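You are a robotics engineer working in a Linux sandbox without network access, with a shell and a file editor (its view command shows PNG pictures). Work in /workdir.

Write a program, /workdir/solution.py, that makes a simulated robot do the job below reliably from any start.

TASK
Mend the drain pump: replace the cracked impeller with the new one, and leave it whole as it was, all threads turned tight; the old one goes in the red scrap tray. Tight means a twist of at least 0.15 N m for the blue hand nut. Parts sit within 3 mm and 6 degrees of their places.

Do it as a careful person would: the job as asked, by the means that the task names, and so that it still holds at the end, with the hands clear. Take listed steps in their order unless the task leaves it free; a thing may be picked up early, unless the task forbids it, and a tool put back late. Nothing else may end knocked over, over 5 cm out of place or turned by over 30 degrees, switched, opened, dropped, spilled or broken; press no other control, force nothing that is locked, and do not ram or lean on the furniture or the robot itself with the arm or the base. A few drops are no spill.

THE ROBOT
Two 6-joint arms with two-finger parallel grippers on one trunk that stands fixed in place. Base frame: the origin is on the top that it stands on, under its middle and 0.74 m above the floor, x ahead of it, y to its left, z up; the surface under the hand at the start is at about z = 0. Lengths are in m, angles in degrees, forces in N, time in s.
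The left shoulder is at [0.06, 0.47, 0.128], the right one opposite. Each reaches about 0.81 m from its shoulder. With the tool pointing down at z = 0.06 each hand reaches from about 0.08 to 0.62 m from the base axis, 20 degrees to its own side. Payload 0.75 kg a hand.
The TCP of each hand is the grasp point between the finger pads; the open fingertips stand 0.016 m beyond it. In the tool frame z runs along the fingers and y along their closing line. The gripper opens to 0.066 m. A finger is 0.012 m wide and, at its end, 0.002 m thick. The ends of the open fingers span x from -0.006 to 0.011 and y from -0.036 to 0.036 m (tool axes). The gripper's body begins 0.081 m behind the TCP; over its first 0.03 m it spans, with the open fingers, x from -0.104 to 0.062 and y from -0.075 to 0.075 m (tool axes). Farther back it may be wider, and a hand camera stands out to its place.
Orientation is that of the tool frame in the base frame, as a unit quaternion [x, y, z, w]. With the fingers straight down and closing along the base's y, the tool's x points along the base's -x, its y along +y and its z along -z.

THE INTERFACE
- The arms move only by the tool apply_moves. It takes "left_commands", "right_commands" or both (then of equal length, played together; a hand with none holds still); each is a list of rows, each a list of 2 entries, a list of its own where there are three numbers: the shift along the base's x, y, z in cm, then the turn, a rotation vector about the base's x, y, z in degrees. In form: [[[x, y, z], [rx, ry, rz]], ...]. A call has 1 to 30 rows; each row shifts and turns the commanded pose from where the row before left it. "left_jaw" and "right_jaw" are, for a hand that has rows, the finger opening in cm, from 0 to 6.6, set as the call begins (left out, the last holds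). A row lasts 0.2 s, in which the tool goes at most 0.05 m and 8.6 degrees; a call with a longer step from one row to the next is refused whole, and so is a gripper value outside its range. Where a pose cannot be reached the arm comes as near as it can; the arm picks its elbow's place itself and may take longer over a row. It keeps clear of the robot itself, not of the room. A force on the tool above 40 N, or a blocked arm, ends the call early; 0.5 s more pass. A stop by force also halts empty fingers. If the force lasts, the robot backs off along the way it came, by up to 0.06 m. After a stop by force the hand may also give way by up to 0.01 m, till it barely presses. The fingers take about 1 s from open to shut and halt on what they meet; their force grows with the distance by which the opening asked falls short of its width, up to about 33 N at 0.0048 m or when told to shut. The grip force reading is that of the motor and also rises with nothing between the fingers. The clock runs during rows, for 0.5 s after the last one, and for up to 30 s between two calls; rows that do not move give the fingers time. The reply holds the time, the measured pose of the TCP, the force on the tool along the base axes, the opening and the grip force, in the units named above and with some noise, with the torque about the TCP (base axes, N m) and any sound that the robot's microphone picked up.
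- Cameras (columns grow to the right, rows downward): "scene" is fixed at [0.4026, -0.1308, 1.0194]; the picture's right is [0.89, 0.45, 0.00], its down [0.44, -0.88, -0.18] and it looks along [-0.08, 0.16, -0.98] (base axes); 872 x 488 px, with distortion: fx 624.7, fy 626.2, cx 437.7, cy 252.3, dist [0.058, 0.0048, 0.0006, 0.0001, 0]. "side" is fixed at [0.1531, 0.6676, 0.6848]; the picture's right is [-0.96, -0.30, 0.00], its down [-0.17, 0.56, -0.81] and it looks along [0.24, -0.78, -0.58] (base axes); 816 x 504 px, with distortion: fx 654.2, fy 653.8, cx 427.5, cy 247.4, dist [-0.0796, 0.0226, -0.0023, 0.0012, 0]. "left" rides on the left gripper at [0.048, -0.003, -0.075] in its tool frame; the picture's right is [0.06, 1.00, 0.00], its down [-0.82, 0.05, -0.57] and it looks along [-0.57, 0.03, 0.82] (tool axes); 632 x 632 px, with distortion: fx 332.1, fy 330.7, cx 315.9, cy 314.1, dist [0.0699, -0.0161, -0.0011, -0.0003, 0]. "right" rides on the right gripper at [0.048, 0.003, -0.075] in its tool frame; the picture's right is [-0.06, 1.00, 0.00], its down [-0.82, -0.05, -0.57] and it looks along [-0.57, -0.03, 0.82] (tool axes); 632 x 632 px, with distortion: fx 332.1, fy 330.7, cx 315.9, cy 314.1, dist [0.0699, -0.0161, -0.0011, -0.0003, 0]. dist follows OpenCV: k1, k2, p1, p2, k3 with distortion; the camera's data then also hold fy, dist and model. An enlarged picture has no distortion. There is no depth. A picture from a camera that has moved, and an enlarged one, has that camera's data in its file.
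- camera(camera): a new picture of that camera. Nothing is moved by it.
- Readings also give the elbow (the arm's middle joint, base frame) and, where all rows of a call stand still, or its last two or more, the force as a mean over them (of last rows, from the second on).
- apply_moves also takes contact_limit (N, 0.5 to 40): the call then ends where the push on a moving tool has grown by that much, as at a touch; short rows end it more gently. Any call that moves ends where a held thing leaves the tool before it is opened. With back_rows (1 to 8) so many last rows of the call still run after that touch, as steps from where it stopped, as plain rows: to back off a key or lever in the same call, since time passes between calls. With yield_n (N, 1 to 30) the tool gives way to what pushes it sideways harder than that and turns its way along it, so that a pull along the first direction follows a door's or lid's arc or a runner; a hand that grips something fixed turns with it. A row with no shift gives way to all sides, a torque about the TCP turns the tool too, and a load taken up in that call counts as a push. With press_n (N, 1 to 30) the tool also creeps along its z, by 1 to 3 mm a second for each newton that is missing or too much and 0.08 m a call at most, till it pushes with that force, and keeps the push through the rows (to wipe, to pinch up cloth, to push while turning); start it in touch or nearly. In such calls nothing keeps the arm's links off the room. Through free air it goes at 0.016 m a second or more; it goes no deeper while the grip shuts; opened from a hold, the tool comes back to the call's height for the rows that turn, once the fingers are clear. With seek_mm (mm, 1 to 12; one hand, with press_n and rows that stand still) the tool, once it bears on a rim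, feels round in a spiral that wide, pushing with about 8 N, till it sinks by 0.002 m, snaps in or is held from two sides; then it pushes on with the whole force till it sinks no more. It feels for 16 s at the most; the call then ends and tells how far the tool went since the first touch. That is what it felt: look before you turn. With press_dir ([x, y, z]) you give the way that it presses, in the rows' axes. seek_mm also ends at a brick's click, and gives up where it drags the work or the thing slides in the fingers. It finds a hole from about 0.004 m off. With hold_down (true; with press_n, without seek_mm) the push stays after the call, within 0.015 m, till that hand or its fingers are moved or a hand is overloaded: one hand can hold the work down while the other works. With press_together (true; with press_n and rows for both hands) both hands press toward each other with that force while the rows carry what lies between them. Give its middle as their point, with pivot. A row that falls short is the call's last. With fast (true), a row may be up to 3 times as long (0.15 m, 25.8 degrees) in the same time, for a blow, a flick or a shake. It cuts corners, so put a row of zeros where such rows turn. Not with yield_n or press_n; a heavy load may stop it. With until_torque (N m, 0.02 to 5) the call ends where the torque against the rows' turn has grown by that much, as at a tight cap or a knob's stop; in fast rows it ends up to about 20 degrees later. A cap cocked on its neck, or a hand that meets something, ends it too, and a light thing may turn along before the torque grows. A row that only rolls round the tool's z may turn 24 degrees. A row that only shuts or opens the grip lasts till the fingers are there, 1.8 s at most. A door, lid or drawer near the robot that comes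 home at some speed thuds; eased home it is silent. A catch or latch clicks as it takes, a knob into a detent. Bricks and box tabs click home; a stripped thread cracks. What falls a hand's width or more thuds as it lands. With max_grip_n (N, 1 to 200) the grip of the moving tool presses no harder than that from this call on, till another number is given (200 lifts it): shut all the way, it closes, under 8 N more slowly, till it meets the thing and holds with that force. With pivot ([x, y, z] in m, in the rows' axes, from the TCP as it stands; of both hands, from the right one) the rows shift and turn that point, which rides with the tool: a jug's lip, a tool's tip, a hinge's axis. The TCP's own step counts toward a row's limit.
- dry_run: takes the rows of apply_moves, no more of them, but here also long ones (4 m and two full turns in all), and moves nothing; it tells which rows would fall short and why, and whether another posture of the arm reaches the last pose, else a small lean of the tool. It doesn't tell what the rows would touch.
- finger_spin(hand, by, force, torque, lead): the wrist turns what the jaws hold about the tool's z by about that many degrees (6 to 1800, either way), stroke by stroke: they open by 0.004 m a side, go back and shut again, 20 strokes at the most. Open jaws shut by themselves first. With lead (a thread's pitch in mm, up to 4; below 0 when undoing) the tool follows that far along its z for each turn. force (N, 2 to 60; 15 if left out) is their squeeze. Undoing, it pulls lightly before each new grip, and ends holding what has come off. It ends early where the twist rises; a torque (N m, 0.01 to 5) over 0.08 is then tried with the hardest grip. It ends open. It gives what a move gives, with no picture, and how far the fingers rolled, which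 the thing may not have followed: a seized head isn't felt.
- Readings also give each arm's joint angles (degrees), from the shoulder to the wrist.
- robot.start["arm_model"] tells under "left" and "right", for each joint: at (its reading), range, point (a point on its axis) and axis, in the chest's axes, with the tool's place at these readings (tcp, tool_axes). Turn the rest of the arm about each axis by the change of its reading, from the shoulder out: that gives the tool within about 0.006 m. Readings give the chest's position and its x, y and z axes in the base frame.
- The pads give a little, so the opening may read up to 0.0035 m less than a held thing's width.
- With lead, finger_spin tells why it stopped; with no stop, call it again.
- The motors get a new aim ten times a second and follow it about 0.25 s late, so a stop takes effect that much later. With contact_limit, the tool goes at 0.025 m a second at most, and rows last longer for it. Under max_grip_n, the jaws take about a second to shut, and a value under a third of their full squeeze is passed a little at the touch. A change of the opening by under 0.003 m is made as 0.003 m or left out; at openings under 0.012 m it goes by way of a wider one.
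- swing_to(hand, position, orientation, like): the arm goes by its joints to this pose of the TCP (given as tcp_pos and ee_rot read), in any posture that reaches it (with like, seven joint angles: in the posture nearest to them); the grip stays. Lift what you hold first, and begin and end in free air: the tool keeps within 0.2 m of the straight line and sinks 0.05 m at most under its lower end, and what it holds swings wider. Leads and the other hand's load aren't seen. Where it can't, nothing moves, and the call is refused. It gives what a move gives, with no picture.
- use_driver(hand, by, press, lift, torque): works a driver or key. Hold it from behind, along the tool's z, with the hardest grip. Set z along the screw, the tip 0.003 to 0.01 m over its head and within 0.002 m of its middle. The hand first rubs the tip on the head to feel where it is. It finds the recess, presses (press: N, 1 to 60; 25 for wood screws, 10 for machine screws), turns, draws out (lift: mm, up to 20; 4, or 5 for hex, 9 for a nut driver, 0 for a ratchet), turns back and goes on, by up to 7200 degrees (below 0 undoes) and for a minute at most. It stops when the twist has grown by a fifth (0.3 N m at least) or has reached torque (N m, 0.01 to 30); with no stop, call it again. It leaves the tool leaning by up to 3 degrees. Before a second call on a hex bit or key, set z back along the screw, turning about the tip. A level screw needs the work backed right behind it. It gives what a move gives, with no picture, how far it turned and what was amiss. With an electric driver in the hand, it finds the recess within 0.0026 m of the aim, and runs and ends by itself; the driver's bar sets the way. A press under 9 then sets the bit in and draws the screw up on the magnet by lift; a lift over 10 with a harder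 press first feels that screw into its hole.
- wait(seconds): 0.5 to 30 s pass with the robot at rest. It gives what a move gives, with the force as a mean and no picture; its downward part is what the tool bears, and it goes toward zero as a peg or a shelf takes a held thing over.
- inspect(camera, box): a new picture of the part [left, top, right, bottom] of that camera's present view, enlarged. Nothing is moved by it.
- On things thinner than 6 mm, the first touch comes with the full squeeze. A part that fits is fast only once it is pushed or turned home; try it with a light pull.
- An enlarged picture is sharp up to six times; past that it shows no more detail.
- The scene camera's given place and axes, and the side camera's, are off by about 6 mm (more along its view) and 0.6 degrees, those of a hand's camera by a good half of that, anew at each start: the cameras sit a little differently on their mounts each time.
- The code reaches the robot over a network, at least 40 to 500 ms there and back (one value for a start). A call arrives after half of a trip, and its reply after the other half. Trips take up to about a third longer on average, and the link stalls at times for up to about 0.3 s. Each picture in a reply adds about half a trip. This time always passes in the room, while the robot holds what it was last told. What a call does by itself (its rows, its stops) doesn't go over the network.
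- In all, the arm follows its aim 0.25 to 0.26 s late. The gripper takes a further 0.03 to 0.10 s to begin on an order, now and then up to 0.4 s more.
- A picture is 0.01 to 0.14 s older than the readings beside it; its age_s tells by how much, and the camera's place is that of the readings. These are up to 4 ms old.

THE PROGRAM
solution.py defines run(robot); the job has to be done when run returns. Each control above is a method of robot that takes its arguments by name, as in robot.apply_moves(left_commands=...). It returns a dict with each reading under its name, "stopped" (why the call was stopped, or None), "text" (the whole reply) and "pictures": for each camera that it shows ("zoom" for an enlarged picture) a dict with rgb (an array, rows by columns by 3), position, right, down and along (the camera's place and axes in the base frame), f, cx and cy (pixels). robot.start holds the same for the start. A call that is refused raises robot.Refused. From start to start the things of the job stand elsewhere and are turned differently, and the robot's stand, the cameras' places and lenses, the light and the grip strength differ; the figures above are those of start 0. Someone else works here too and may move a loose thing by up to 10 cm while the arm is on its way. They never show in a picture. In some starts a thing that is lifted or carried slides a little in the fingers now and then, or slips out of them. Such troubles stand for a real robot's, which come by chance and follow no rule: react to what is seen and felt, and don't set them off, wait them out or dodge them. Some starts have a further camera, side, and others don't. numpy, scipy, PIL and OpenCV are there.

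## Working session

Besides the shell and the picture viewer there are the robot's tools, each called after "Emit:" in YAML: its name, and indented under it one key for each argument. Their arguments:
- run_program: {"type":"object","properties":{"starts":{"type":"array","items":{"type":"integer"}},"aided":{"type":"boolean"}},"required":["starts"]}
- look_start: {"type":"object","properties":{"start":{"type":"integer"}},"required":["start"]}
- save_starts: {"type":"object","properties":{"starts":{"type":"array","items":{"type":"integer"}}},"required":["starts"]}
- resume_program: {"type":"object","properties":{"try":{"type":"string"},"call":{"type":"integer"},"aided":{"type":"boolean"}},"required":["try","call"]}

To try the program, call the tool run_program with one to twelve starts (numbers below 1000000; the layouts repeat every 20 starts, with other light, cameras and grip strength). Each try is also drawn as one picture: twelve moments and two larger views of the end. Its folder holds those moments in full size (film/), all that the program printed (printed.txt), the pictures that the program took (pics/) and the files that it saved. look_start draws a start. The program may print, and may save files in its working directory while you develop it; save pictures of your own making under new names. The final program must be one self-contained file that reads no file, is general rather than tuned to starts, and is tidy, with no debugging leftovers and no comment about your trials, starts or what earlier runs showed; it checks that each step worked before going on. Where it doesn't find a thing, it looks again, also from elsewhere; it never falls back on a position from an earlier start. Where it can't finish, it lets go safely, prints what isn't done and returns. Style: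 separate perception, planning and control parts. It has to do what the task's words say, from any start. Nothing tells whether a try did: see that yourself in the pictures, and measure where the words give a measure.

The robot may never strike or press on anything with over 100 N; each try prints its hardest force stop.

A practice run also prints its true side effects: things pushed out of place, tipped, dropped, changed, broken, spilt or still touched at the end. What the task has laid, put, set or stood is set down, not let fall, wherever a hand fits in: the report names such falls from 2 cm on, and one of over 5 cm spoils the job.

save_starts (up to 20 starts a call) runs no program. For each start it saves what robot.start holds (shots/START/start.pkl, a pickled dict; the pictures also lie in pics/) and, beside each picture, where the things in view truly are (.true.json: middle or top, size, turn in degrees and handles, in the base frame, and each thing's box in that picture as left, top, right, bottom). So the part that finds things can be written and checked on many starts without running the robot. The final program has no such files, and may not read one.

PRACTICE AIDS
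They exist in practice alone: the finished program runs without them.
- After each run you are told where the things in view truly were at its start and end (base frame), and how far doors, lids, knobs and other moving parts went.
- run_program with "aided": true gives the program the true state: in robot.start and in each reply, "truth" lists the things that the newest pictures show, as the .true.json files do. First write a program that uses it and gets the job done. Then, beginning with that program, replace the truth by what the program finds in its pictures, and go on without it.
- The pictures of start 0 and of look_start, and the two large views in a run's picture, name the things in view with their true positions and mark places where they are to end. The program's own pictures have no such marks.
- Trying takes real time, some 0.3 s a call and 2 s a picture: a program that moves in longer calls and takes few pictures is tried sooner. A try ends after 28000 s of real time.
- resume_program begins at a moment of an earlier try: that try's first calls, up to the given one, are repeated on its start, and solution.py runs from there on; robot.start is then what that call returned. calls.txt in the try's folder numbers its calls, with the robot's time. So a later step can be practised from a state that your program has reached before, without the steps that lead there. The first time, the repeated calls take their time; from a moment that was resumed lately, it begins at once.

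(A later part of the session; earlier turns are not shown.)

```bash
cd /workdir; wc -l src/*.py; cat src/50_control.py
```

```text
  102 src/10_geometry.py
  214 src/20_shapes.py
  184 src/30_perception.py
   93 src/32_finding.py
  182 src/34_parts.py
  179 src/40_planning.py
  215 src/50_control.py
  423 src/60_job.py
 1592 total
# ======================================================================================
# Control: one hand
# ======================================================================================

PLAY = np.array([0.12, 1.1, 0.33, 0.08, 0.18, 0.12])  # how far each joint trails its aim through friction
SAG = np.array([0.0, -0.4, 0.1, 0.0, -0.7, 0.0])      # about how far above each joint its aim has to lie
NEAR_VIEW, WIDE_VIEW = (0.1, 0.03, 0.9, 0.83), (0, 0, 1, 1)


class Setback(Exception):
    """A step has not worked, and may be tried again."""


class Link:
    """The robot, with the latest of its readings."""

    def __init__(self, robot):
        self.robot, self.start, self.reply = robot, robot.start, robot.start

    def apply_moves(self, **arguments):
        try:
            self.reply = self.robot.apply_moves(**arguments)
        except self.robot.Refused as refusal:
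            raise Setback(f"a move was refused ({refusal})") from refusal
        return self.reply

    def look(self, camera, window=WIDE_VIEW):
        size = np.shape(self.start["pictures"][camera]["rgb"])[1::-1]
        box = np.round(np.multiply(window, size * 2)).astype(int).tolist()
        return View(self.robot.inspect(camera=camera, box=box)["pictures"]["zoom"])


class Hand:
    """Moves one arm to true poses, making up for its play, its sag and the error of its readings."""

    def __init__(self, link, side):
        self.link, self.side = link, side
        self.arm = Arm(link.start["arm_model"][side], np.array(link.start["chest position"]))
        self.aim = placed(DOWN, self.arm.pose(self.joints - (0, PLAY[1], 0, 0, 0, 0))[:3, 3])
        self.bias = SAG
        self.offset, self.lean_error, self.roll_error = np.zeros(3), np.eye(4), np.eye(4)
        self.given_eye = self.eye = inverse(self.read_pose) @ View(link.start["pictures"][side]).camera
        self.load = self.held = None  # the part in the fingers, and its pose in the tool's frame
        self.resting_pose = shift(self.arm.shoulder[0] + 230, self.arm.shoulder[1], 300) @ DOWN
        self.resting = self.aligned = False

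    # ---- readings

    def reading(self, name):
        return np.array(self.link.reply[f"{self.side}_{name}"])

    @property
    def read_pose(self):
        return from_axes(Rotation.from_quat(self.reading("ee_rot")).as_matrix().T, 1000 * self.reading("tcp_pos"))

    @property
    def joints(self):
        return self.arm.solve(self.read_pose, self.reading("joint angles")[MOVING_JOINTS])

    @property
    def opening(self):
        return 1000 * float(self.reading("gripper_width"))

    def grips(self, part):
        return abs(self.opening - part.grip_width + 1) < 3.5

    @property
    def pose(self):
        return self.true_pose(self.read_pose)

    def true_pose(self, read):
        return placed(self.lean_error @ read @ self.roll_error, read[:3, 3] + self.offset)

    def as_read(self, true):
        return placed(inverse(self.lean_error) @ true @ inverse(self.roll_error), true[:3, 3] - self.offset)

    # ---- the camera

    def look(self, window=NEAR_VIEW):
        view = self.link.look(self.side, window)
        self.attach(view, self.true_pose(view.camera @ inverse(self.given_eye)))
        return view

    def attach(self, view, tool):
        view.tool, view.camera, view.screens = tool, tool @ self.eye, [(fingers(self.opening), tool)]

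    def correct(self, view, true):
        """Takes in that the tool truly stood at this pose when the view was taken."""
        read = self.as_read(view.tool)
        self.roll_error = turn(z=heading(inverse(read) @ true))
        self.lean_error = placed(true @ inverse(read @ self.roll_error), np.zeros(3))
        self.offset, self.aligned = true[:3, 3] - read[:3, 3], True
        self.attach(view, true)

    # ---- moves

    def send(self, aims, opening=None, turn_limit=8.4, **options):
        """Takes the commanded pose through the aims, in rows that are short enough."""
        if opening is not None:
            options[f"{self.side}_jaw"] = min(opening, FULL_OPENING) / 10
        rows, ends = [], [self.aim]
        for aim in aims:
            move, rotation = step_between(ends[-1], aim)
            count = int(max(1, np.ceil(np.linalg.norm(move) / 48), np.ceil(np.linalg.norm(rotation) / turn_limit)))
            for left in range(count, 0, -1):
                move, rotation = step_between(ends[-1], aim)
                move, rotation = np.round(move / left, 1), np.round(rotation / left, 2)
                rows.append([(move / 10).round(2).tolist(), rotation.tolist()])
                ends.append(stepped(ends[-1], move, rotation))
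        for first in range(0, len(rows), 30):
            reply = self.link.apply_moves(**{f"{self.side}_commands": rows[first:first + 30]}, **options)
            self.aim = ends[min(first + 30, len(rows))]
            if "until_torque" in options and "torque grew" in (reply["stopped"] or ""):
                self.aim = self.aim @ turn(z=heading(inverse(self.aim) @ self.read_pose))
                return
            if reply["stopped"] or "out of reach" in reply["text"]:
                self.aim = self.read_pose
                raise Setback(f"the {self.side} hand was held up ({reply['stopped'] or 'out of reach'})")

    def lag(self):
        """How far each joint trails its aim, the bias apart."""
        joints = self.joints
        return self.arm.solve(self.aim, joints) - joints - self.bias

    def follow(self, path, learning=0.5, **options):
        """Moves through postures. Each joint's aim leads it by its play, in the way that it goes."""
        start = posture = self.joints
        lead, way, aims = np.clip(self.lag(), -0.6 * PLAY, 0.6 * PLAY), np.zeros(6), []
        for joints in path:
            moves = np.abs(joints - posture) > (0.05, 0.07, 0.1, 0.1, 0.1, 0.1)
            way = np.where(moves, np.sign(joints - posture), way)
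            lead, posture = np.where(moves, way * PLAY, lead), np.where(moves, joints, posture)
            aims.append(self.arm.pose(posture + lead + self.bias))
        self.send(aims, **options)
        lag, has_moved = self.lag(), (way != 0) & (np.abs(self.joints - start) > 0.1)
        friction = np.where(has_moved, way * PLAY, np.clip(lag, -0.7 * PLAY, 0.7 * PLAY))
        self.bias = np.clip(self.bias + learning * (lag - friction), SAG - 2.5, SAG + 2.5)

    def move(self, target, stride=25.0, **options):
        """Moves the tool along a straight line."""
        start, path = self.read_pose, [self.joints]
        move, rotation = step_between(start, self.as_read(target))
        count = int(max(1, np.ceil(np.linalg.norm(move) / stride), np.ceil(np.linalg.norm(rotation) / 6)))
        for share in np.linspace(0, 1, count + 1)[1:]:
            path.append(self.arm.solve(stepped(start, share * move, share * rotation), path[-1]))
        self.follow(path[1:], **options)

    def settle(self, target, aside=0.6, tries=6):
        """Moves to a pose, and corrects until the readings agree."""
        for _ in range(tries):
            move, rotation = step_between(self.pose, target)
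            if np.linalg.norm(move[:2]) < aside and abs(move[2]) < 1.5 and np.linalg.norm(rotation) < 0.8:
                return
            self.move(target)

    def travel(self, bench, target):
        """Goes to a pose over everything that stands in the way."""
        end = self.arm.posture(self.as_read(target))
        if end is None:
            end = wrap(self.arm.solve(self.as_read(target), self.arm.start))
        points = [gripper_points(self.opening), fingers(self.opening).corners]
        if self.load:
            points += [transform(self.held, np.vstack([self.load.shape.corners, self.load.shape.edges[::4, :3]]))]
        self.resting = False
        self.follow(plan_path(bench, self.arm, self.joints, end, np.vstack(points), self.load), learning=1)
        self.follow(self.arm.sweep([self.joints, end]))

    def rest(self, bench):
        if not self.resting:
            self.travel(bench, self.resting_pose)
            self.resting = True

    def lift(self, height, **options):
        self.move(shift(z=height) @ self.pose, **options)

    def creep(self, target, step, force, lag=8.0):
        """Goes up or down the target's plumb line in steps. Tells whether something held it back before the target."""
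        start = self.pose[2, 3] - target[2, 3]
        for height in np.linspace(start, 0, int(np.ceil(abs(start) / step)) + 1)[1:]:
            self.move(shift(z=height) @ target, learning=0)
            resistance = np.sign(start) * np.array([self.reading("contact_force")[2],
                                                    self.pose[2, 3] - target[2, 3] - height])
            if (resistance > (force, lag)).any():
                return True
        return False

    def relax(self, **options):
        """Stops pushing against what the hand touches."""
        self.send([self.arm.pose(self.joints + self.bias)], **options)

    def set_jaws(self, opening, **options):
        self.send([self.aim], opening=opening, **options)

    def grip(self, part):
        self.set_jaws(0)
        self.relax()
        if not self.grips(part):
            raise Setback(f"the fingers didn't close on the {part.name}")

    def let_go(self):
        self.relax()
        part, self.load = self.load, None
        part.pose = self.pose @ self.held
        self.set_jaws(part.opening)

    @property
    def twist(self):
        """The last joint's angle, counted anticlockwise as seen from behind the hand."""
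        return -self.arm.roll_sign * self.joints[5]

    def roll(self, angle, rise=0.0, rate=23.0, **options):
        """Turns the tool about its own axis, anticlockwise as seen from behind it."""
        shares = np.linspace(0, 1, int(abs(angle) / rate) + 2)[1:]
        aims = [shift(z=rise * share) @ self.aim @ turn(z=-angle * share) for share in shares]
        self.send(aims, turn_limit=23.5, **options)
```

```bash
cd /workdir; cat src/60_job.py
```

```text
# ======================================================================================
# Control: looking at the bench
# ======================================================================================

class Surveyor:
    """Keeps what is known of the bench, and of the hands' true poses, up to date."""

    def __init__(self, link, bench, hands):
        self.link, self.bench, self.hands = link, bench, hands
        self.scene_error = np.eye(4)

    def stand_clear(self, but=None):
        for hand in self.hands:
            if hand is not but:
                hand.rest(self.bench)

    def look_at_scene(self):
        self.stand_clear()
        view = self.link.look("scene")
        view.camera = self.scene_error @ view.camera
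        return view

    def overviews(self):
        """Wide views of the bench: from the fixed cameras, then from the hands' cameras at several places."""
        yield self.look_at_scene()
        if "side" in self.link.start["pictures"]:
            yield self.link.look("side")
        for hand, side in zip(self.hands, SIDES):
            for x, y, angle in ((170, 170, 0), (300, 230, -90), (300, 150, 170)):
                tool = shift(x, side * y, 300) @ turn(z=side * angle) @ DOWN
                if self.bench.clearance(transform(tool, OPEN_GRIPPER)) > 25:
                    self.stand_clear(but=hand)
                    hand.travel(self.bench, tool)
                    yield hand.look(WIDE_VIEW)

    def find(self, name, finder):
        for view in self.overviews():
            found = finder(view)
            if found is not None:
                return found
        raise Setback(f"the {name} is nowhere to be seen")

    def look_from_near(self, hand, place, height):
        tool = lookout(self.bench, hand.arm, place, height)
        if tool is None:
            raise Setback(f"the {hand.side} hand can't get near enough to look")
        self.stand_clear(but=hand)
        hand.travel(self.bench, tool)
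        return hand.look(WIDE_VIEW)

    def nearest_hand(self, place):
        return min(self.hands, key=lambda hand: hand.arm.stretch(place @ DOWN))

    def calibrate(self, hand):
        """Finds out how the camera sits on the hand, against whichever part of the table shows the fingers best."""
        for aside in (0, 100, 200):
            hand.travel(self.bench, shift(y=-aside * np.sign(hand.arm.shoulder[1])) @ hand.resting_pose)
            eye = calibrate_eye(hand.look(WIDE_VIEW), hand.opening)
            if eye is not None:
                hand.eye, hand.resting = eye, aside == 0
                return
        raise Setback(f"the {hand.side} fingers don't show clearly")

    def survey(self):
        """Finds the pump and all else. From then on, the true frame is that of the hand nearest to the pump."""
        bench, self.scene_error = self.bench, np.eye(4)
        for hand in self.hands:
            self.calibrate(hand)
        bench.leaflet = find_leaflet(self.look_at_scene())
        from_afar = self.find("pump", find_pump)
        bench.place_pump(from_afar)
        hand = self.nearest_hand(from_afar)
        view = self.look_from_near(hand, from_afar, 195)
        match = right_way_round(view, match_pump(view, CLOSED_PUMP, from_afar))
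        if match.quality < FAIR:
            raise Setback("the pump doesn't show clearly")
        upright = turn(z=heading(match.pose) + wrap(heading(from_afar) - heading(match.pose), 180))
        tool = upright @ inverse(match.pose) @ view.tool
        bench.place_pump(shift(*(view.tool - tool)[:2, 3]) @ upright)
        hand.correct(view, shift(*bench.pump[:2, 3]) @ tool)
        self.scene_error = shift(*(bench.pump - from_afar)[:2, 3])
        self.take_stock()
        self.search_for(bench.new_impeller)

    def take_stock(self):
        """Looks where the tray stands and where the table is bare, since loose things may have been moved."""
        bench, view = self.bench, self.look_at_scene()
        bench.bare, bench.leaflet = from_above(view, is_table), find_leaflet(view) or bench.leaflet
        bench.tray = find_tray(view)
        if bench.tray is None:
            bench.tray = self.find("scrap tray", find_tray)

    def align(self, hand):
        """Corrects the hand's pose by a look at the pump from a safe height."""
        self.correct_by_pump(hand, self.look_from_near(hand, self.bench.pump, 195))

    def correct_by_pump(self, hand, view, screens=(), but=None):
        match = match_pump(view.behind(*screens), self.bench.pump_bodies(but), self.bench.pump)
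        if match.quality < FAIR:
            raise Setback("the pump doesn't show clearly")
        hand.correct(view, self.bench.pump @ inverse(match.pose) @ view.tool)
        return view

    def take_bearings(self, hand):
        """Corrects the hand's pose, and that of what it holds, by a look at the pump from close by."""
        view = hand.look()
        if hand.load and not self.check_load(hand, view):
            raise Setback(f"the {hand.load.name} doesn't show clearly in the fingers")
        self.correct_by_pump(hand, view, [(hand.load.shape, view.tool @ hand.held)] if hand.load else [])

    def check_load(self, hand, view):
        """Sees how the held part lies in the fingers, and tells whether it showed."""
        part = hand.load
        if not hand.grips(part):
            raise Setback(f"the {part.name} isn't in the hand")
        match = match_held(view.behind(*self.bench.bodies()), part, hand.held)
        if match.quality > 0.45:
            hand.held = part.nearest(match.pose, hand.held)
        return match.quality > 0.45

    def spot(self, hand, part, reach):
        """Finds a loose part near where it is expected in the hand's view."""
        match = match_part(hand.look().behind(*self.bench.bodies(but=part)), part, reach)
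        if not part.take_pose(match):
            part.lose()
            raise Setback(f"the {part.name} isn't where it was")

    def check_seated(self, hand, part, rise=0.0):
        """Makes sure that a part sits in the pump, no higher than by `rise` over its seat."""
        view = self.correct_by_pump(hand, hand.look(), [(part.shape, part.pose)], but=part)
        match = match_fitted(view.behind(*self.bench.bodies(but=part)), part)
        if match.quality < 0.45:
            part.lose()
            raise Setback(f"the {part.name} isn't in the pump")
        part.pose = part.nearest(match.pose, part.pose)
        part.seated = part.pose[2, 3] - part.seat[2, 3] < rise + 2.4 and tilt(part.pose) < 4
        if not part.seated:
            raise Setback(f"the {part.name} doesn't sit on its place")

    def search_for(self, part):
        """Looks for patches of a part's colour and at each of them from near, and looks into the pump."""
        for count, overview in enumerate(self.overviews()):
            places = stray_places(overview, self.bench, part)[:3]
            if any(self.finds_at(part, place) for place in places) or (count == 0 and self.finds_on_pump(part)):
                return
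        raise Setback(f"the {part.name} is nowhere to be seen")

    def finds_at(self, part, place):
        hand = self.nearest_hand(place)
        if hand.arm.stretch(place @ DOWN) > hand.arm.reach + 150 or lookout(self.bench, hand.arm, place, 110) is None:
            return False
        if not hand.aligned:
            self.align(hand)
        view = self.look_from_near(hand, place, 110).behind(*self.bench.bodies(but=part))
        places = [near for near in stray_places(view, self.bench, part) if apart(near, place) < 60]
        return part.take_pose(match_stray(view, part, places[:2] or [place]))

    def finds_on_pump(self, part):
        pump, hand = self.bench.pump, self.nearest_hand(self.bench.pump)
        view = self.correct_by_pump(hand, self.look_from_near(hand, pump, part.mouth + part.grip_height + 40))
        view = view.behind(*self.bench.bodies(but=part))
        places = [shift(z=100) @ place for place in patches(view, part.colour, part.radius, 100 + part.middle[2])]
        matches = [match_fallen_back(view, part, pump),
                   match_stray(view, part, [place for place in places if apart(place, pump) < 90][:3])]
        if not part.take_pose(max(matches, key=lambda match: match.support)):
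            return False
        part.fitted = apart(part.pose, pump @ part.seat) < 2.5 and tilt(part.pose) < 5
        return True


# ======================================================================================
# Control: the job
# ======================================================================================

LEANS = (0, 8, -8, 16, -16, 24, -24, 32, -32, 40, -40)
STROKE_RISE = 0.9  # how far a nut travels in one full stroke of the wrist
TIGHT = 0.30       # N m as read: the 0.15 N m asked for, the wrist's friction and a margin


class Job:
    def __init__(self, robot):
        link, self.bench = Link(robot), Bench()
        self.hands = [Hand(link, "left"), Hand(link, "right")]
        self.eyes = Surveyor(link, self.bench, self.hands)

    # ---- picking up

    def plan(self, part, goals):
        if part.pose is None:
            self.eyes.search_for(part)
        plan = plan_transfer(self.bench, self.hands, part, goals, (0,) if part.thread and part.fitted else LEANS)
        if plan is None:
            raise Setback(f"no hand can take the {part.name} to its place")
        self.eyes.stand_clear(but=plan.hand)
        if not plan.hand.aligned:
            self.eyes.align(plan.hand)
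        return plan

    def sight(self, hand, part, reach):
        if part.fitted:
            self.eyes.take_bearings(hand)
        else:
            self.eyes.spot(hand, part, reach)

    def reach_for(self, part, goals):
        """Brings the open fingers round a part, in a way that lets them take it to one of the goals."""
        for _ in range(3):
            plan = self.plan(part, goals)
            hand, expected = plan.hand, part.pose
            hand.travel(self.bench, shift(z=max(25, headroom(part, expected))) @ expected @ plan.hold)
            hand.set_jaws(part.opening)
            self.sight(hand, part, reach=60)
            move, rotation = step_between(expected, part.pose)
            if np.linalg.norm(move[:2]) < 12 and np.linalg.norm(rotation) < 10:
                break
        hand.settle(shift(z=20) @ part.pose @ plan.hold, aside=1.5)
        hand.move(part.pose @ plan.hold)
        self.sight(hand, part, reach=24)
        hand.settle(part.pose @ plan.hold, aside=0.8)
        return plan

    def fetch(self, part, goals):
        """Picks a part up, and returns the hand that holds it and its goal."""
        plan = self.reach_for(part, goals)
        hand = plan.hand
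        if part.thread and part.fitted:
            self.unscrew(hand, part)
        else:
            hand.grip(part)
        held = centred(part.nearest(inverse(hand.pose) @ part.pose, inverse(plan.hold)))
        lifted, step = shift(z=headroom(part, part.pose)) @ part.pose, 7 if part.pose[2, 3] > 60 else 50
        part.lose()
        if hand.creep(placed(hand.pose, (lifted @ inverse(held))[:3, 3]), step, force=30, lag=15):
            raise Setback(f"the {part.name} doesn't come away")
        hand.load, hand.held = part, held
        self.eyes.check_load(hand, hand.look())
        return hand, plan.goal

    # ---- putting down

    def set_down(self, hand, goal):
        """Lowers the held part until the table bears it, and lets go."""
        part = hand.load
        hand.travel(self.bench, shift(z=45) @ goal @ inverse(hand.held))
        self.eyes.check_load(hand, hand.look())
        tool = goal @ inverse(hand.held)
        if hand.creep(shift(z=10) @ tool, step=9, force=10, lag=14):
            raise Setback(f"something is in the way of the {part.name}")
        if not hand.creep(shift(z=-25) @ tool, step=3, force=8):
            raise Setback(f"the {part.name} doesn't meet the table")
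        hand.let_go()
        part.pose = levelled(part.pose)
        hand.lift(45)
        self.eyes.spot(hand, part, reach=24)

    def hover(self, hand, above):
        """Brings the held part exactly to a pose over the pump."""
        for _ in range(4):
            self.eyes.take_bearings(hand)
            move, rotation = step_between(hand.pose @ hand.held, above)
            if np.linalg.norm(move[:2]) < 0.6 and abs(move[2]) < 2 and np.linalg.norm(rotation[:2]) < 1.5:
                return
            hand.settle(above @ inverse(hand.held), aside=0.4)

    def feel_in(self, hand, goal):
        """Lowers the held part, sliding it toward its place where it bears on a rim. Tells whether it went in."""
        tool = goal @ inverse(hand.held)
        for _ in range(4):
            hand.creep(shift(z=-10) @ tool, step=3.5, force=14, lag=7)
            self.eyes.take_bearings(hand)
            miss = step_between(hand.pose @ hand.held, goal)[0]
            if -miss[2] < (5 if hand.load.thread else 2.4):
                return True
            hand.relax()
            tool = shift(*(hand.pose - tool)[:2, 3] + miss[:2] + unit(miss[:2])) @ tool
            hand.move(shift(z=hand.pose[2, 3] - tool[2, 3] - 1) @ tool, learning=0)
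        return False

    def insert(self, hand, goal):
        """Slides the held part onto its place in the pump."""
        part = hand.load
        above = shift(z=part.mouth + 3 - goal[2, 3]) @ goal
        hand.travel(self.bench, shift(z=12) @ above @ inverse(hand.held))
        for _ in range(5):
            self.hover(hand, above)
            if self.feel_in(hand, goal):
                return
            hand.relax()
            hand.move(above @ inverse(hand.held))
        raise Setback(f"the {part.name} doesn't go onto its place")

    # ---- the nuts

    def wind_back(self, hand, nut, twist):
        """Opens the fingers, turns the hand to the start of a stroke and takes hold of the nut again."""
        hand.set_jaws(nut.opening)
        hand.roll(twist - hand.twist)
        hand.settle(nut.pose @ hold_on(nut, heading(hand.pose @ DOWN) - heading(nut.pose), 0), aside=1.0, tries=4)
        hand.grip(nut)

    def follow_thread(self, nut, rise):
        seat = self.bench.pump @ nut.seat
        nut.pose = shift(z=np.clip(nut.pose[2, 3] + rise - seat[2, 3], 0, nut.thread)) @ seat

    def unscrew(self, hand, nut):
        """Turns a nut stroke by stroke, until it follows a light pull."""
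        for _ in range(14):
            self.wind_back(hand, nut, -ROLL_LIMIT)
            hand.roll(ROLL_LIMIT - hand.twist, rise=STROKE_RISE)
            self.follow_thread(nut, STROKE_RISE)
            before = hand.pose[2, 3]
            hand.lift(5, learning=0)
            if hand.pose[2, 3] - before > 2.5:
                self.follow_thread(nut, nut.thread)
                nut.pose = shift(z=hand.pose[2, 3] - before) @ nut.pose
                return
            hand.relax()
        raise Setback("a nut doesn't come off")

    def screw_on(self, hand, nut):
        """Turns a nut stroke by stroke, and in small steps at the end, until the wrist reads a tight twist."""
        for _ in range(14):
            self.follow_thread(nut, -STROKE_RISE)
            self.wind_back(hand, nut, ROLL_LIMIT)
            hand.lift(-2, learning=0)
            hand.roll(-ROLL_LIMIT - hand.twist, rise=-STROKE_RISE, rate=8, until_torque=0.12)
            for _ in range(24):
                if hand.twist < 5 - ROLL_LIMIT:
                    break
                hand.roll(-3)
                if hand.reading("wrist_torque")[2] >= TIGHT:
                    hand.relax()
                    return
            hand.relax()
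        nut.seated = False
        raise Setback("a nut doesn't come tight")

    # ---- the steps; each may be called again after a setback

    def take_off(self, part):
        self.eyes.take_stock()
        if part.pose is None:
            self.eyes.search_for(part)
        if part.pose[2, 3] > 60:
            self.set_down(*self.fetch(part, lambda arm: free_spots(self.bench, [arm], part, heading(part.pose))))

    def scrap(self, part):
        self.eyes.take_stock()
        spots = [self.bench.tray @ shift(z=TRAY_FLOOR) @ turn(z=angle) for angle in range(0, 360, 30)]
        self.set_down(*self.fetch(part, lambda arm: spots))

    def put_on(self, part):
        if part.seated:
            return
        seat = self.bench.pump @ shift(z=part.thread) @ part.seat
        goals = [seat @ turn(z=angle) for angle in range(0, 360, part.period or 15)]
        hand, goal = self.fetch(part, lambda arm: goals)
        self.insert(hand, goal)
        hand.let_go()
        part.fitted = True
        hand.lift(20)
        self.eyes.check_seated(hand, part, rise=part.thread)

    def fasten(self, nut):
        self.put_on(nut)
        self.follow_thread(nut, 0)
        hand = self.reach_for(nut, lambda arm: [nut.pose]).hand
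        twist = hand.twist
        self.screw_on(hand, nut)
        hand.set_jaws(nut.opening)
        hand.roll(twist - hand.twist)
        hand.lift(20)
        self.eyes.check_seated(hand, nut)

    def steps(self):
        bench = self.bench
        return [("find the pump and the parts", self.eyes.survey, ()),
                *[(f"take the {part.name} off", self.take_off, (part,))
                  for part in (*bench.nuts, bench.cover, bench.sieve)],
                ("put the cracked impeller in the tray", self.scrap, (bench.old_impeller,)),
                *[(f"fit the {part.name}", self.put_on, (part,))
                  for part in (bench.new_impeller, bench.sieve, bench.cover)],
                *[("screw the hand nut on", self.fasten, (nut,)) for nut in bench.nuts],
                ("take the hands away", self.eyes.stand_clear, ())]

    # ---- setbacks

    def free_hands(self):
        """Sets down what a hand still holds, and lifts the open fingers away."""
        for hand in self.hands:
            if hand.load and hand.grips(hand.load):
                spots = free_spots(self.bench, [hand.arm], hand.load, heading(hand.pose @ hand.held))
                self.set_down(hand, spots[0])
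            elif not hand.resting:
                hand.load = None
                hand.relax()
                hand.set_jaws(max(hand.opening, 43))
                hand.lift(30)
            hand.aligned = False

    def attempt(self, step, *arguments):
        """Carries a step out, anew after each setback. Tells whether it worked."""
        for setbacks in range(8):
            try:
                if setbacks:
                    self.free_hands()
                step(*arguments)
                return True
            except Setback as setback:
                print(f"Setback: {setback}.")
        return False


def run(robot):
    job = Job(robot)
    steps = job.steps()
    for done, (_, step, arguments) in enumerate(steps):
        if not job.attempt(step, *arguments):
            job.attempt(job.free_hands)
            job.attempt(job.eyes.stand_clear)
            print("Not done: " + "; ".join(name for name, _, _ in steps[done:]) + ".")
            return
    print("The pump is mended.")
```

```bash
cd /workdir; cat src/10_geometry.py src/34_parts.py src/40_planning.py
```

```text
"""Mend the drain pump.

The two hand nuts, the cover and the sieve are taken off and set down, the cracked impeller goes
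into the scrap tray, the new one goes on the shaft, and the pump is closed again.

Lengths are in millimetres and angles in degrees. A pose is a 4 x 4 matrix, in the robot's base
frame unless its name says otherwise.
"""
from copy import copy
from dataclasses import dataclass, replace
from functools import cached_property
from itertools import accumulate, product
from typing import Callable

import cv2
import numpy as np
from scipy.spatial import ConvexHull
from scipy.spatial.transform import Rotation


# ======================================================================================
# Geometry
# ======================================================================================

DOWN = np.diag([-1.0, 1.0, -1.0, 1.0])  # the tool with its fingers pointing down


def shift(x=0.0, y=0.0, z=0.0):
    pose = np.eye(4)
    pose[:3, 3] = x, y, z
    return pose


def turn(x=0.0, y=0.0, z=0.0):
    pose = np.eye(4)
    pose[:3, :3] = Rotation.from_rotvec([x, y, z], degrees=True).as_matrix()
    return pose


def turn_of(pose):
    """The rotation vector of a pose."""
    return Rotation.from_matrix(pose[:3, :3]).as_rotvec(degrees=True)


def from_axes(axes, position):
    pose = shift(*position)
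    left, _, right = np.linalg.svd(np.transpose(axes))
    pose[:3, :3] = left @ right
    return pose


def inverse(pose):
    return np.linalg.inv(pose)


def transform(pose, points):
    return points @ pose[:3, :3].T + pose[:3, 3]


def placed(pose, position):
    """The same orientation at another position."""
    return shift(*(position - pose[:3, 3])) @ pose


def stepped(pose, move, rotation):
    """A pose turned about its own origin and shifted, both along the base's axes."""
    return placed(turn(*rotation) @ pose, pose[:3, 3] + move)


def step_between(start, end):
    return end[:3, 3] - start[:3, 3], turn_of(end @ inverse(start))


def heading(pose):
    """How far a pose is turned about the vertical, leaving its tilt aside."""
    return np.degrees(np.arctan2(pose[1, 0] - pose[0, 1], pose[0, 0] + pose[1, 1]))


def tilt(pose):
    return np.degrees(np.arccos(np.clip(pose[2, 2], -1, 1)))


def levelled(pose):
    return shift(*pose[:3, 3]) @ turn(z=heading(pose))


def about(point, rotation):
    """A rotation about a point."""
    return shift(*point) @ rotation @ shift(*np.negative(point))


def wrap(angle, period=360):
    return (angle + period / 2) % period - period / 2


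def apart(first, second):
    """The horizontal distance between two poses."""
    return np.linalg.norm(first[:2, 3] - second[:2, 3])


def unit(vectors):
    return vectors / (np.linalg.norm(vectors, axis=-1, keepdims=True) + 1e-12)
# ======================================================================================
# Perception: the parts, and what is known of the bench
# ======================================================================================

CLEAR, FAIR = 0.75, 0.55  # qualities of a match: one that needs no second search, and one that is still believed


@dataclass(eq=False)
class Part:
    name: str
    shape: Shape
    colour: Callable
    radius: float        # of the patch that it makes, seen from above
    grip_height: float   # of the TCP over its underside
    grip_width: float
    seat: np.ndarray     # its place in the pump's frame
    mouth: float         # the height in the pump at which it begins to slide onto its place
    period: float        # the turn after which it looks the same; 0 if it is round
    tilts: tuple         # at which it can lie on the table
    thread: float = 0.0  # how far over its seat its thread takes hold
    fitted: bool = True  # whether it is in the pump
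    seated: bool = True  # whether it sits there as it should
    pose: np.ndarray = None

    @property
    def opening(self):
        return self.grip_width + 16

    @property
    def middle(self):
        return np.array([0, 0, self.shape.corners[:, 2].max() / 2])

    def spun(self, pose, spacing):
        """The pose, turned about the part's axis in all the ways that look different."""
        return [pose @ turn(z=angle) for angle in np.arange(0, max(self.period, 1), spacing)]

    def nearest(self, pose, other):
        """Of all poses that look the same as this one, the nearest to the other."""
        spin = heading(inverse(other) @ pose)
        return pose @ turn(z=(wrap(spin, self.period) if self.period else 0) - spin)

    def lying(self, place, angle):
        """The poses in which the part can lie at a place, tilted by an angle."""
        poses = []
        for pose in self.spun(turn(y=angle) @ shift(*-self.middle), 15 if angle == 0 else 30):
            pose = shift(z=-transform(pose, self.shape.corners)[:, 2].min()) @ pose
            poses += [place @ turn(z=way) @ pose for way in range(0, 360, 20 if angle % 180 else 360)]
        return poses

    def take_pose(self, match):
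        """Takes its pose from a match, if that can be believed."""
        if match.quality < FAIR or match.samples < 40:
            return False
        pose = levelled(match.pose) if tilt(match.pose) < 6 else match.pose
        self.pose = pose if self.pose is None else self.nearest(pose, self.pose)
        return True

    def lose(self):
        self.pose, self.fitted, self.seated = None, False, False


class Bench:
    """Where the pump, its parts and the other things stand."""

    def __init__(self):
        self.nuts = [Part("hand nut", NUT, is_blue, 13.5, 23.5, 27, seat, 118.3, 0, (0, 90, 180), thread=7)
                     for seat in NUT_SEATS]
        self.cover = Part("cover", COVER, is_grey, 38, 55, 27, COVER_SEAT, 118.3, 180, (0,))
        self.sieve = Part("sieve", SIEVE, is_green, 35, 26, 33, SIEVE_SEAT, 94, 0, (0, 127, 180))
        self.old_impeller = Part("cracked impeller", IMPELLER, is_brown, 26, 27, 15, IMPELLER_SEAT, 98.3, 60, (0, 135))
        self.new_impeller = replace(self.old_impeller, name="new impeller", colour=is_white, fitted=False, seated=False)
        self.parts = [*self.nuts, self.cover, self.sieve, self.old_impeller, self.new_impeller]
        self.pump = self.tray = self.leaflet = self.bare = None

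    def place_pump(self, pose):
        self.pump = pose
        for part in self.parts:
            if part.fitted:
                part.pose = pose @ part.seat

    def pump_bodies(self, but=None):
        """The pump with the parts that are in it, in its own frame."""
        return alone(PUMP) + [(part.shape, inverse(self.pump) @ part.pose)
                              for part in self.parts if part.fitted and part is not but]

    def bodies(self, but=None):
        bodies = [TRUNK, self.leaflet, (PUMP, self.pump), (TRAY, self.tray)]
        bodies += [(part.shape, part.pose) for part in self.parts if part is not but]
        return [body for body in bodies if body is not None and body[1] is not None]

    def clearance(self, points, but=None):
        """The least distance from the points to the table or to anything on it."""
        return min(points[:, 2].min(), *[shape.distance(transform(inverse(pose), points))
                                         for shape, pose in self.bodies(but)])


def calibrate_eye(view, opening):
    """The camera's true pose on the tool, from where the fingers show; None if they don't show clearly."""
    guesses = [shift(*view.camera[:3, 2] * depth) @ view.tool for depth in (-8, -4, 0, 4, 8)]
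    background = view.only(lambda red, blue, light: light > -1)
    background.screens = []
    match = search(background, alone(finger_edges(opening)), guesses, (5, 5, 5, 0.6, 0.6, 0.6), reach=40, keep=5)
    return inverse(match.pose) @ view.camera if match.quality > 0.93 else None


def match_pump(view, bodies, pump):
    """The pump's match in a hand's view: near where it is expected, or else wherever the arm's errors allow."""
    match = search(view, bodies, [pump], (6, 6, 6, 2, 2, 3), reach=24)
    if match.quality > CLEAR:
        return match
    guesses = [shift(z=rise) @ about(view.tool[:3, 3], turn(x, y, z)) @ pump
               for rise, x, y, z in product((-5, 5), (-3, 0, 3), (-3, 0, 3), (-8, -4, 0, 4, 8))]
    spread = (12, 12, 10, 3, 3, 4)
    wide = search(view, bodies, guesses, spread, reach=110, keep=8)
    return best(match, wide, fit(view, bodies, wide.pose, spread))


def right_way_round(view, match):
    """Of a match for the closed pump and its half turn, the one that more of the picture speaks for."""
    other = fit(view, CLOSED_PUMP, match.pose @ turn(z=180), (6, 6, 6, 2, 2, 3), reaches=(3, 2, 2))
    return max(match, other, key=lambda match: match.support)


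def match_part(view, part, reach):
    """The match for a loose part near its pose, in any heading."""
    bodies, spread = alone(part.shape), (10, 10, 4, 1, 1, 6)
    guesses = [shift(z=rise) @ part.pose for rise in (0, -4, 4)]
    match = search(view, bodies, guesses, spread, reach)
    if match.quality > CLEAR:
        return match
    guesses = [shift(z=rise) @ pose for pose in part.spun(part.pose, 7.5) for rise in (-8, -3, 3, 8)]
    return best(match, search(view, bodies, guesses, spread, reach, keep=6))


def match_stray(view, part, places):
    """The match for a part that lies in any way near one of the places."""
    matches = [search(view, alone(part.shape), part.lying(shift(z=rise) @ place, angle), (10, 10, 6, 3, 3, 10), reach=40)
               for place, angle, rise in product(places, part.tilts, (-5, 5))]
    return max([Match(np.eye(4), 0.0, 0), *matches], key=lambda match: match.support)


def match_fallen_back(view, part, pump):
    """The match for a part that has come to rest at or over its place in the pump, perhaps askew."""
    seat, leans = pump @ part.seat, [(0, 0), (12, 0), (-12, 0), (0, 12), (0, -12)]
    guesses = [shift(z=rise) @ pose @ turn(*lean) for pose in part.spun(seat, 15)
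               for rise, lean in product(np.arange(0, part.mouth - seat[2, 3] + 6, 6), leans)]
    return search(view, alone(part.shape), guesses, (8, 8, 6, 8, 8, 8), reach=50, keep=10)


def match_fitted(view, part):
    """The match for a part in the pump, which may have stuck on its way down."""
    guesses = [shift(z=rise) @ part.pose for rise in (0, 3, 6, -3)]
    return search(view, alone(part.shape), guesses, (1, 1, 4, 2, 2, 3), reach=6, keep=4)


def match_held(view, part, held):
    """The match, in the tool's frame, for a part that may have slid or swivelled between the fingers."""
    into_tool, view = inverse(view.tool), copy(view)
    view.camera, view.screens = into_tool @ view.camera, [(shape, into_tool @ pose) for shape, pose in view.screens]

    def among(depths, swivels, reach):
        guesses = [shift(z=depth) @ about((0, 0, 8), turn(y=swivel)) @ centred(held)
                   for depth, swivel in product(depths, swivels)]
        return search(view, alone(part.shape), guesses, (3, 0.6, 3, 0.8, 3, 4), reach, keep=5)

    match = among((0, -2, 2), (0, -5, 5), reach=24)
    return match if match.quality > 0.65 else best(match, among(range(-8, 17, 3), range(-30, 31, 6), reach=40))


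def centred(held):
    """A pose in the tool's frame as the flat fingers force it: the part's axis midway between them."""
    axis = held[:3, 2]
    return placed(turn(*np.degrees(np.cross(axis, unit(axis * (1, 0, 1))))) @ held, held[:3, 3] * (1, 0, 1))


def stray_places(view, bench, part):
    """Patches of a part's colour that no other thing on the bench accounts for."""
    eye, places = view.camera[:3, 3], patches(view, part.colour, part.radius, part.middle[2])
    others = [(shape, inverse(pose)) for shape, pose in bench.bodies(but=part)]
    return [place for place in places if not any(
        shape.hides(transform(into_shape, eye), transform(into_shape @ place, part.middle[None]), 4)[0]
        for shape, into_shape in others)]
# ======================================================================================
# Planning: postures, grasps and paths
# ======================================================================================

MOVING_JOINTS = [0, 1, 3, 4, 5, 6]  # the third of the seven readings belongs to no joint
ROLL_LIMIT = 162.0                  # how far the last joint is used, either way


class Arm:
    """The kinematics of one arm."""

    def __init__(self, model, chest):
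        self.start = np.array(model["at"])[MOVING_JOINTS]
        self.ranges = np.array(model["range"])[MOVING_JOINTS] + (6, -6)
        self.points = 1000 * (np.array(model["point"])[MOVING_JOINTS] + chest)
        self.axes = unit(np.array(model["axis"])[MOVING_JOINTS])
        self.tool = from_axes(model["tool_axes"], 1000 * np.add(model["tcp"], chest))
        self.shoulder, elbow, wrist = self.points[[1, 2, 4]]
        self.reach = np.linalg.norm(elbow - self.shoulder) + np.linalg.norm(wrist - elbow) - 18
        self.wrist = transform(inverse(self.tool), wrist)
        self.roll_sign = np.sign(self.axes[5] @ self.tool[:3, 2])

    def links(self, joints):
        links = np.tile(np.eye(4), (6, 1, 1))
        links[:, :3, :3] = Rotation.from_rotvec(self.axes * (joints - self.start)[:, None], degrees=True).as_matrix()
        links[:, :3, 3] = self.points - np.einsum("nij,nj->ni", links[:, :3, :3], self.points)
        return np.array(list(accumulate(links, np.matmul)))

    def pose(self, joints):
        return self.links(joints)[-1] @ self.tool

    def solve(self, pose, joints):
        """The joint angles for a pose, starting from the given ones."""
        for _ in range(40):
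            links = self.links(joints)
            reached = links[-1] @ self.tool
            miss = np.hstack(step_between(reached, pose))
            if np.abs(miss).max() < 1e-3:
                break
            axes = np.einsum("nij,nj->ni", links[:, :3, :3], self.axes)
            points = np.einsum("nij,nj->ni", links[:, :3, :3], self.points) + links[:, :3, 3]
            slopes = np.c_[np.radians(np.cross(axes, reached[:3, 3] - points)), axes]
            step = np.linalg.solve(slopes @ slopes.T + 1e-3 * np.eye(6), slopes @ miss)
            joints = joints + step * min(1, 20 / np.abs(step).max())
        return joints

    def stretch(self, pose):
        return np.linalg.norm(transform(pose, self.wrist) - self.shoulder)

    def posture(self, pose):
        """The joint angles for a pose, or None if the arm can't take it up with ease."""
        if self.stretch(pose) > self.reach or np.linalg.norm(pose[:2, 3] - self.shoulder[:2]) < 200:
            return None
        joints = wrap(self.solve(pose, self.start))
        in_range = ((self.ranges[:, 0] < joints) & (joints < self.ranges[:, 1])).all()
        reached = np.abs(self.pose(joints) - pose).max() < 0.1
        return joints if in_range and reached and joints[4] > 12 else None

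    def drawn_in(self, pose, slack=0.0):
        """The pose, drawn toward the shoulder as far as the arm's length asks."""
        outward = transform(pose, self.wrist) - self.shoulder
        excess = np.linalg.norm(outward[:2]) - np.sqrt(max((self.reach - slack) ** 2 - outward[2] ** 2, 0))
        return shift(*-unit(outward[:2]) * max(0, excess)) @ pose

    def raised(self, joints, height):
        """The posture with the tool lifted to a height."""
        pose = self.pose(joints)
        return self.solve(self.drawn_in(shift(z=max(0, height - pose[2, 3])) @ pose), joints)

    def sweep(self, postures, stride=30.0):
        """Evenly spaced postures along straight moves of the joints."""
        path = []
        for start, end in zip(postures, postures[1:]):
            length = np.linalg.norm(self.pose(end)[:3, 3] - self.pose(start)[:3, 3])
            count = int(max(1, np.ceil(length / stride), np.ceil(np.abs(end - start).max() / 7)))
            path += [start + (end - start) * (k + 1) / count for k in range(count)]
        return path


@dataclass
class Plan:
    """How a part gets from where it is to its goal."""
    hand: object
    hold: np.ndarray  # the tool's pose in the part's frame
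    goal: np.ndarray


def hold_on(part, angle, lean):
    """The tool's pose in a part's frame, leaning about the line along which the fingers close."""
    return turn(z=angle) @ shift(z=part.grip_height - 8) @ turn(y=lean) @ shift(z=8) @ DOWN


def holds_on(part, leans):
    """The ways to take a part as it lies, with the fingers closing along a level line."""
    if tilt(part.pose) < 10:
        return [hold_on(part, angle - heading(part.pose), lean) for lean, angle in product(leans, range(0, 360, 15))]
    upward = np.degrees(np.arctan2(part.pose[2, 1], part.pose[2, 0]))
    return [hold_on(part, upward + 90 - 90 * side, lean * side) for side in SIDES for lean in range(0, 91, 5)]


def headroom(part, pose):
    """How far a part is lifted straight up from a pose: clear of the pump, or of the things on the table."""
    return max(part.mouth + 8 - pose[2, 3], 10.0) if pose[2, 3] > 60 else 45.0


def awkwardness(arm, tool):
    strain = np.interp(arm.reach - arm.stretch(tool), (0, 30, 70), (18, 4, 0))
    return strain + np.interp(tilt(tool @ DOWN), (0, 32, 90), (0, 8, 40)) + 0.04 * abs(heading(tool @ DOWN))


def lookout(bench, arm, place, height):
    """A pose from which the hand's camera sees a place, or None."""
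    outward = np.degrees(np.arctan2(*(place[:2, 3] - arm.shoulder[:2])[::-1]))
    for rise, angle in product((0, 40, 80), (0, outward, outward + 45, outward - 45)):
        tool = arm.drawn_in(shift(*place[:2, 3], height + rise) @ turn(z=angle) @ shift(x=-20) @ DOWN, slack=10)
        sees = apart(tool, place) < 90 or angle == outward
        if sees and arm.posture(tool) is not None and bench.clearance(transform(tool, OPEN_GRIPPER)) > 25:
            return tool
    return None


def workable(bench, arm, part, pose, hold):
    """Whether the arm can lift a part from a pose, or lower it there, with the gripper clear of everything."""
    tools = [shift(z=height) @ pose @ hold for height in (headroom(part, pose), 0)]
    if any(arm.posture(tool) is None for tool in tools):
        return False
    points = gripper_points(part.opening)
    return bench.clearance(np.vstack([transform(tool, points) for tool in tools]), but=part) > 6


def plan_transfer(bench, hands, part, goals, leans):
    """The easiest way to take a part to one of the goals; `goals` gives those for an arm, the best first."""
    options = []
    for hand in hands:
        arm, ends = hand.arm, goals(hand.arm)
        for hold in holds_on(part, leans):
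            if arm.stretch(part.pose @ hold) < arm.reach:
                cost = awkwardness(arm, part.pose @ hold)
                options += [(cost + awkwardness(arm, goal @ hold) + 0.01 * rank, Plan(hand, hold, goal))
                            for rank, goal in enumerate(ends) if arm.stretch(goal @ hold) < arm.reach]
    verdicts = {}

    def works(hand, pose, hold):
        key = hand.side, (pose @ hold).round(2).tobytes()
        if key not in verdicts:
            verdicts[key] = workable(bench, hand.arm, part, pose, hold)
        return verdicts[key]

    for _, plan in sorted(options, key=lambda option: option[0]):
        if works(plan.hand, part.pose, plan.hold) and works(plan.hand, plan.goal, plan.hold):
            return plan
    return None


def free_spots(bench, arms, part, angle, count=8):
    """Places on the bare table to stand a part, handy for the arms but away from other things, the best first."""
    upright = turn(z=angle)
    footprint = transform(upright, part.shape.corners[::2])
    usable = (mean_within(bench.bare, np.abs(footprint[:, :2]).max() + 15) > 0.98) & (GRID[..., 0] > 80)
    for arm in arms:
        distances = np.linalg.norm(GRID[..., :2] - arm.shoulder[:2], axis=2)
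        usable &= (distances > 250) & (distances < 400 + 70 * len(arms))
    spots, bodies = [], [(shape, inverse(pose)) for shape, pose in bench.bodies(but=part)]
    for place in GRID[::10, ::10][usable[::10, ::10]]:
        gap = min(shape.distance(transform(into_shape, footprint + place)) for shape, into_shape in bodies)
        if gap > 25:
            cost = abs(apart(shift(*place), bench.pump) - 200) + 8 * max(0, 60 - gap)
            spots.append((cost, shift(*place) @ upright))
    return [spot for _, spot in sorted(spots, key=lambda spot: spot[0])[:count]]


def plan_path(bench, arm, start, end, points, load=None):
    """The lowest path to a posture over the end, on which the points, given in the tool's frame, stay clear."""
    for height in range(100, 380, 20):
        over_start, over_end = arm.raised(start, height), arm.raised(end, height)
        crossing = [over_start, *arm.sweep([over_start, over_end], stride=15)]
        if bench.clearance(np.vstack([transform(arm.pose(joints), points) for joints in crossing]), load) > 20:
            break
    return arm.sweep([start, over_start, over_end])
```

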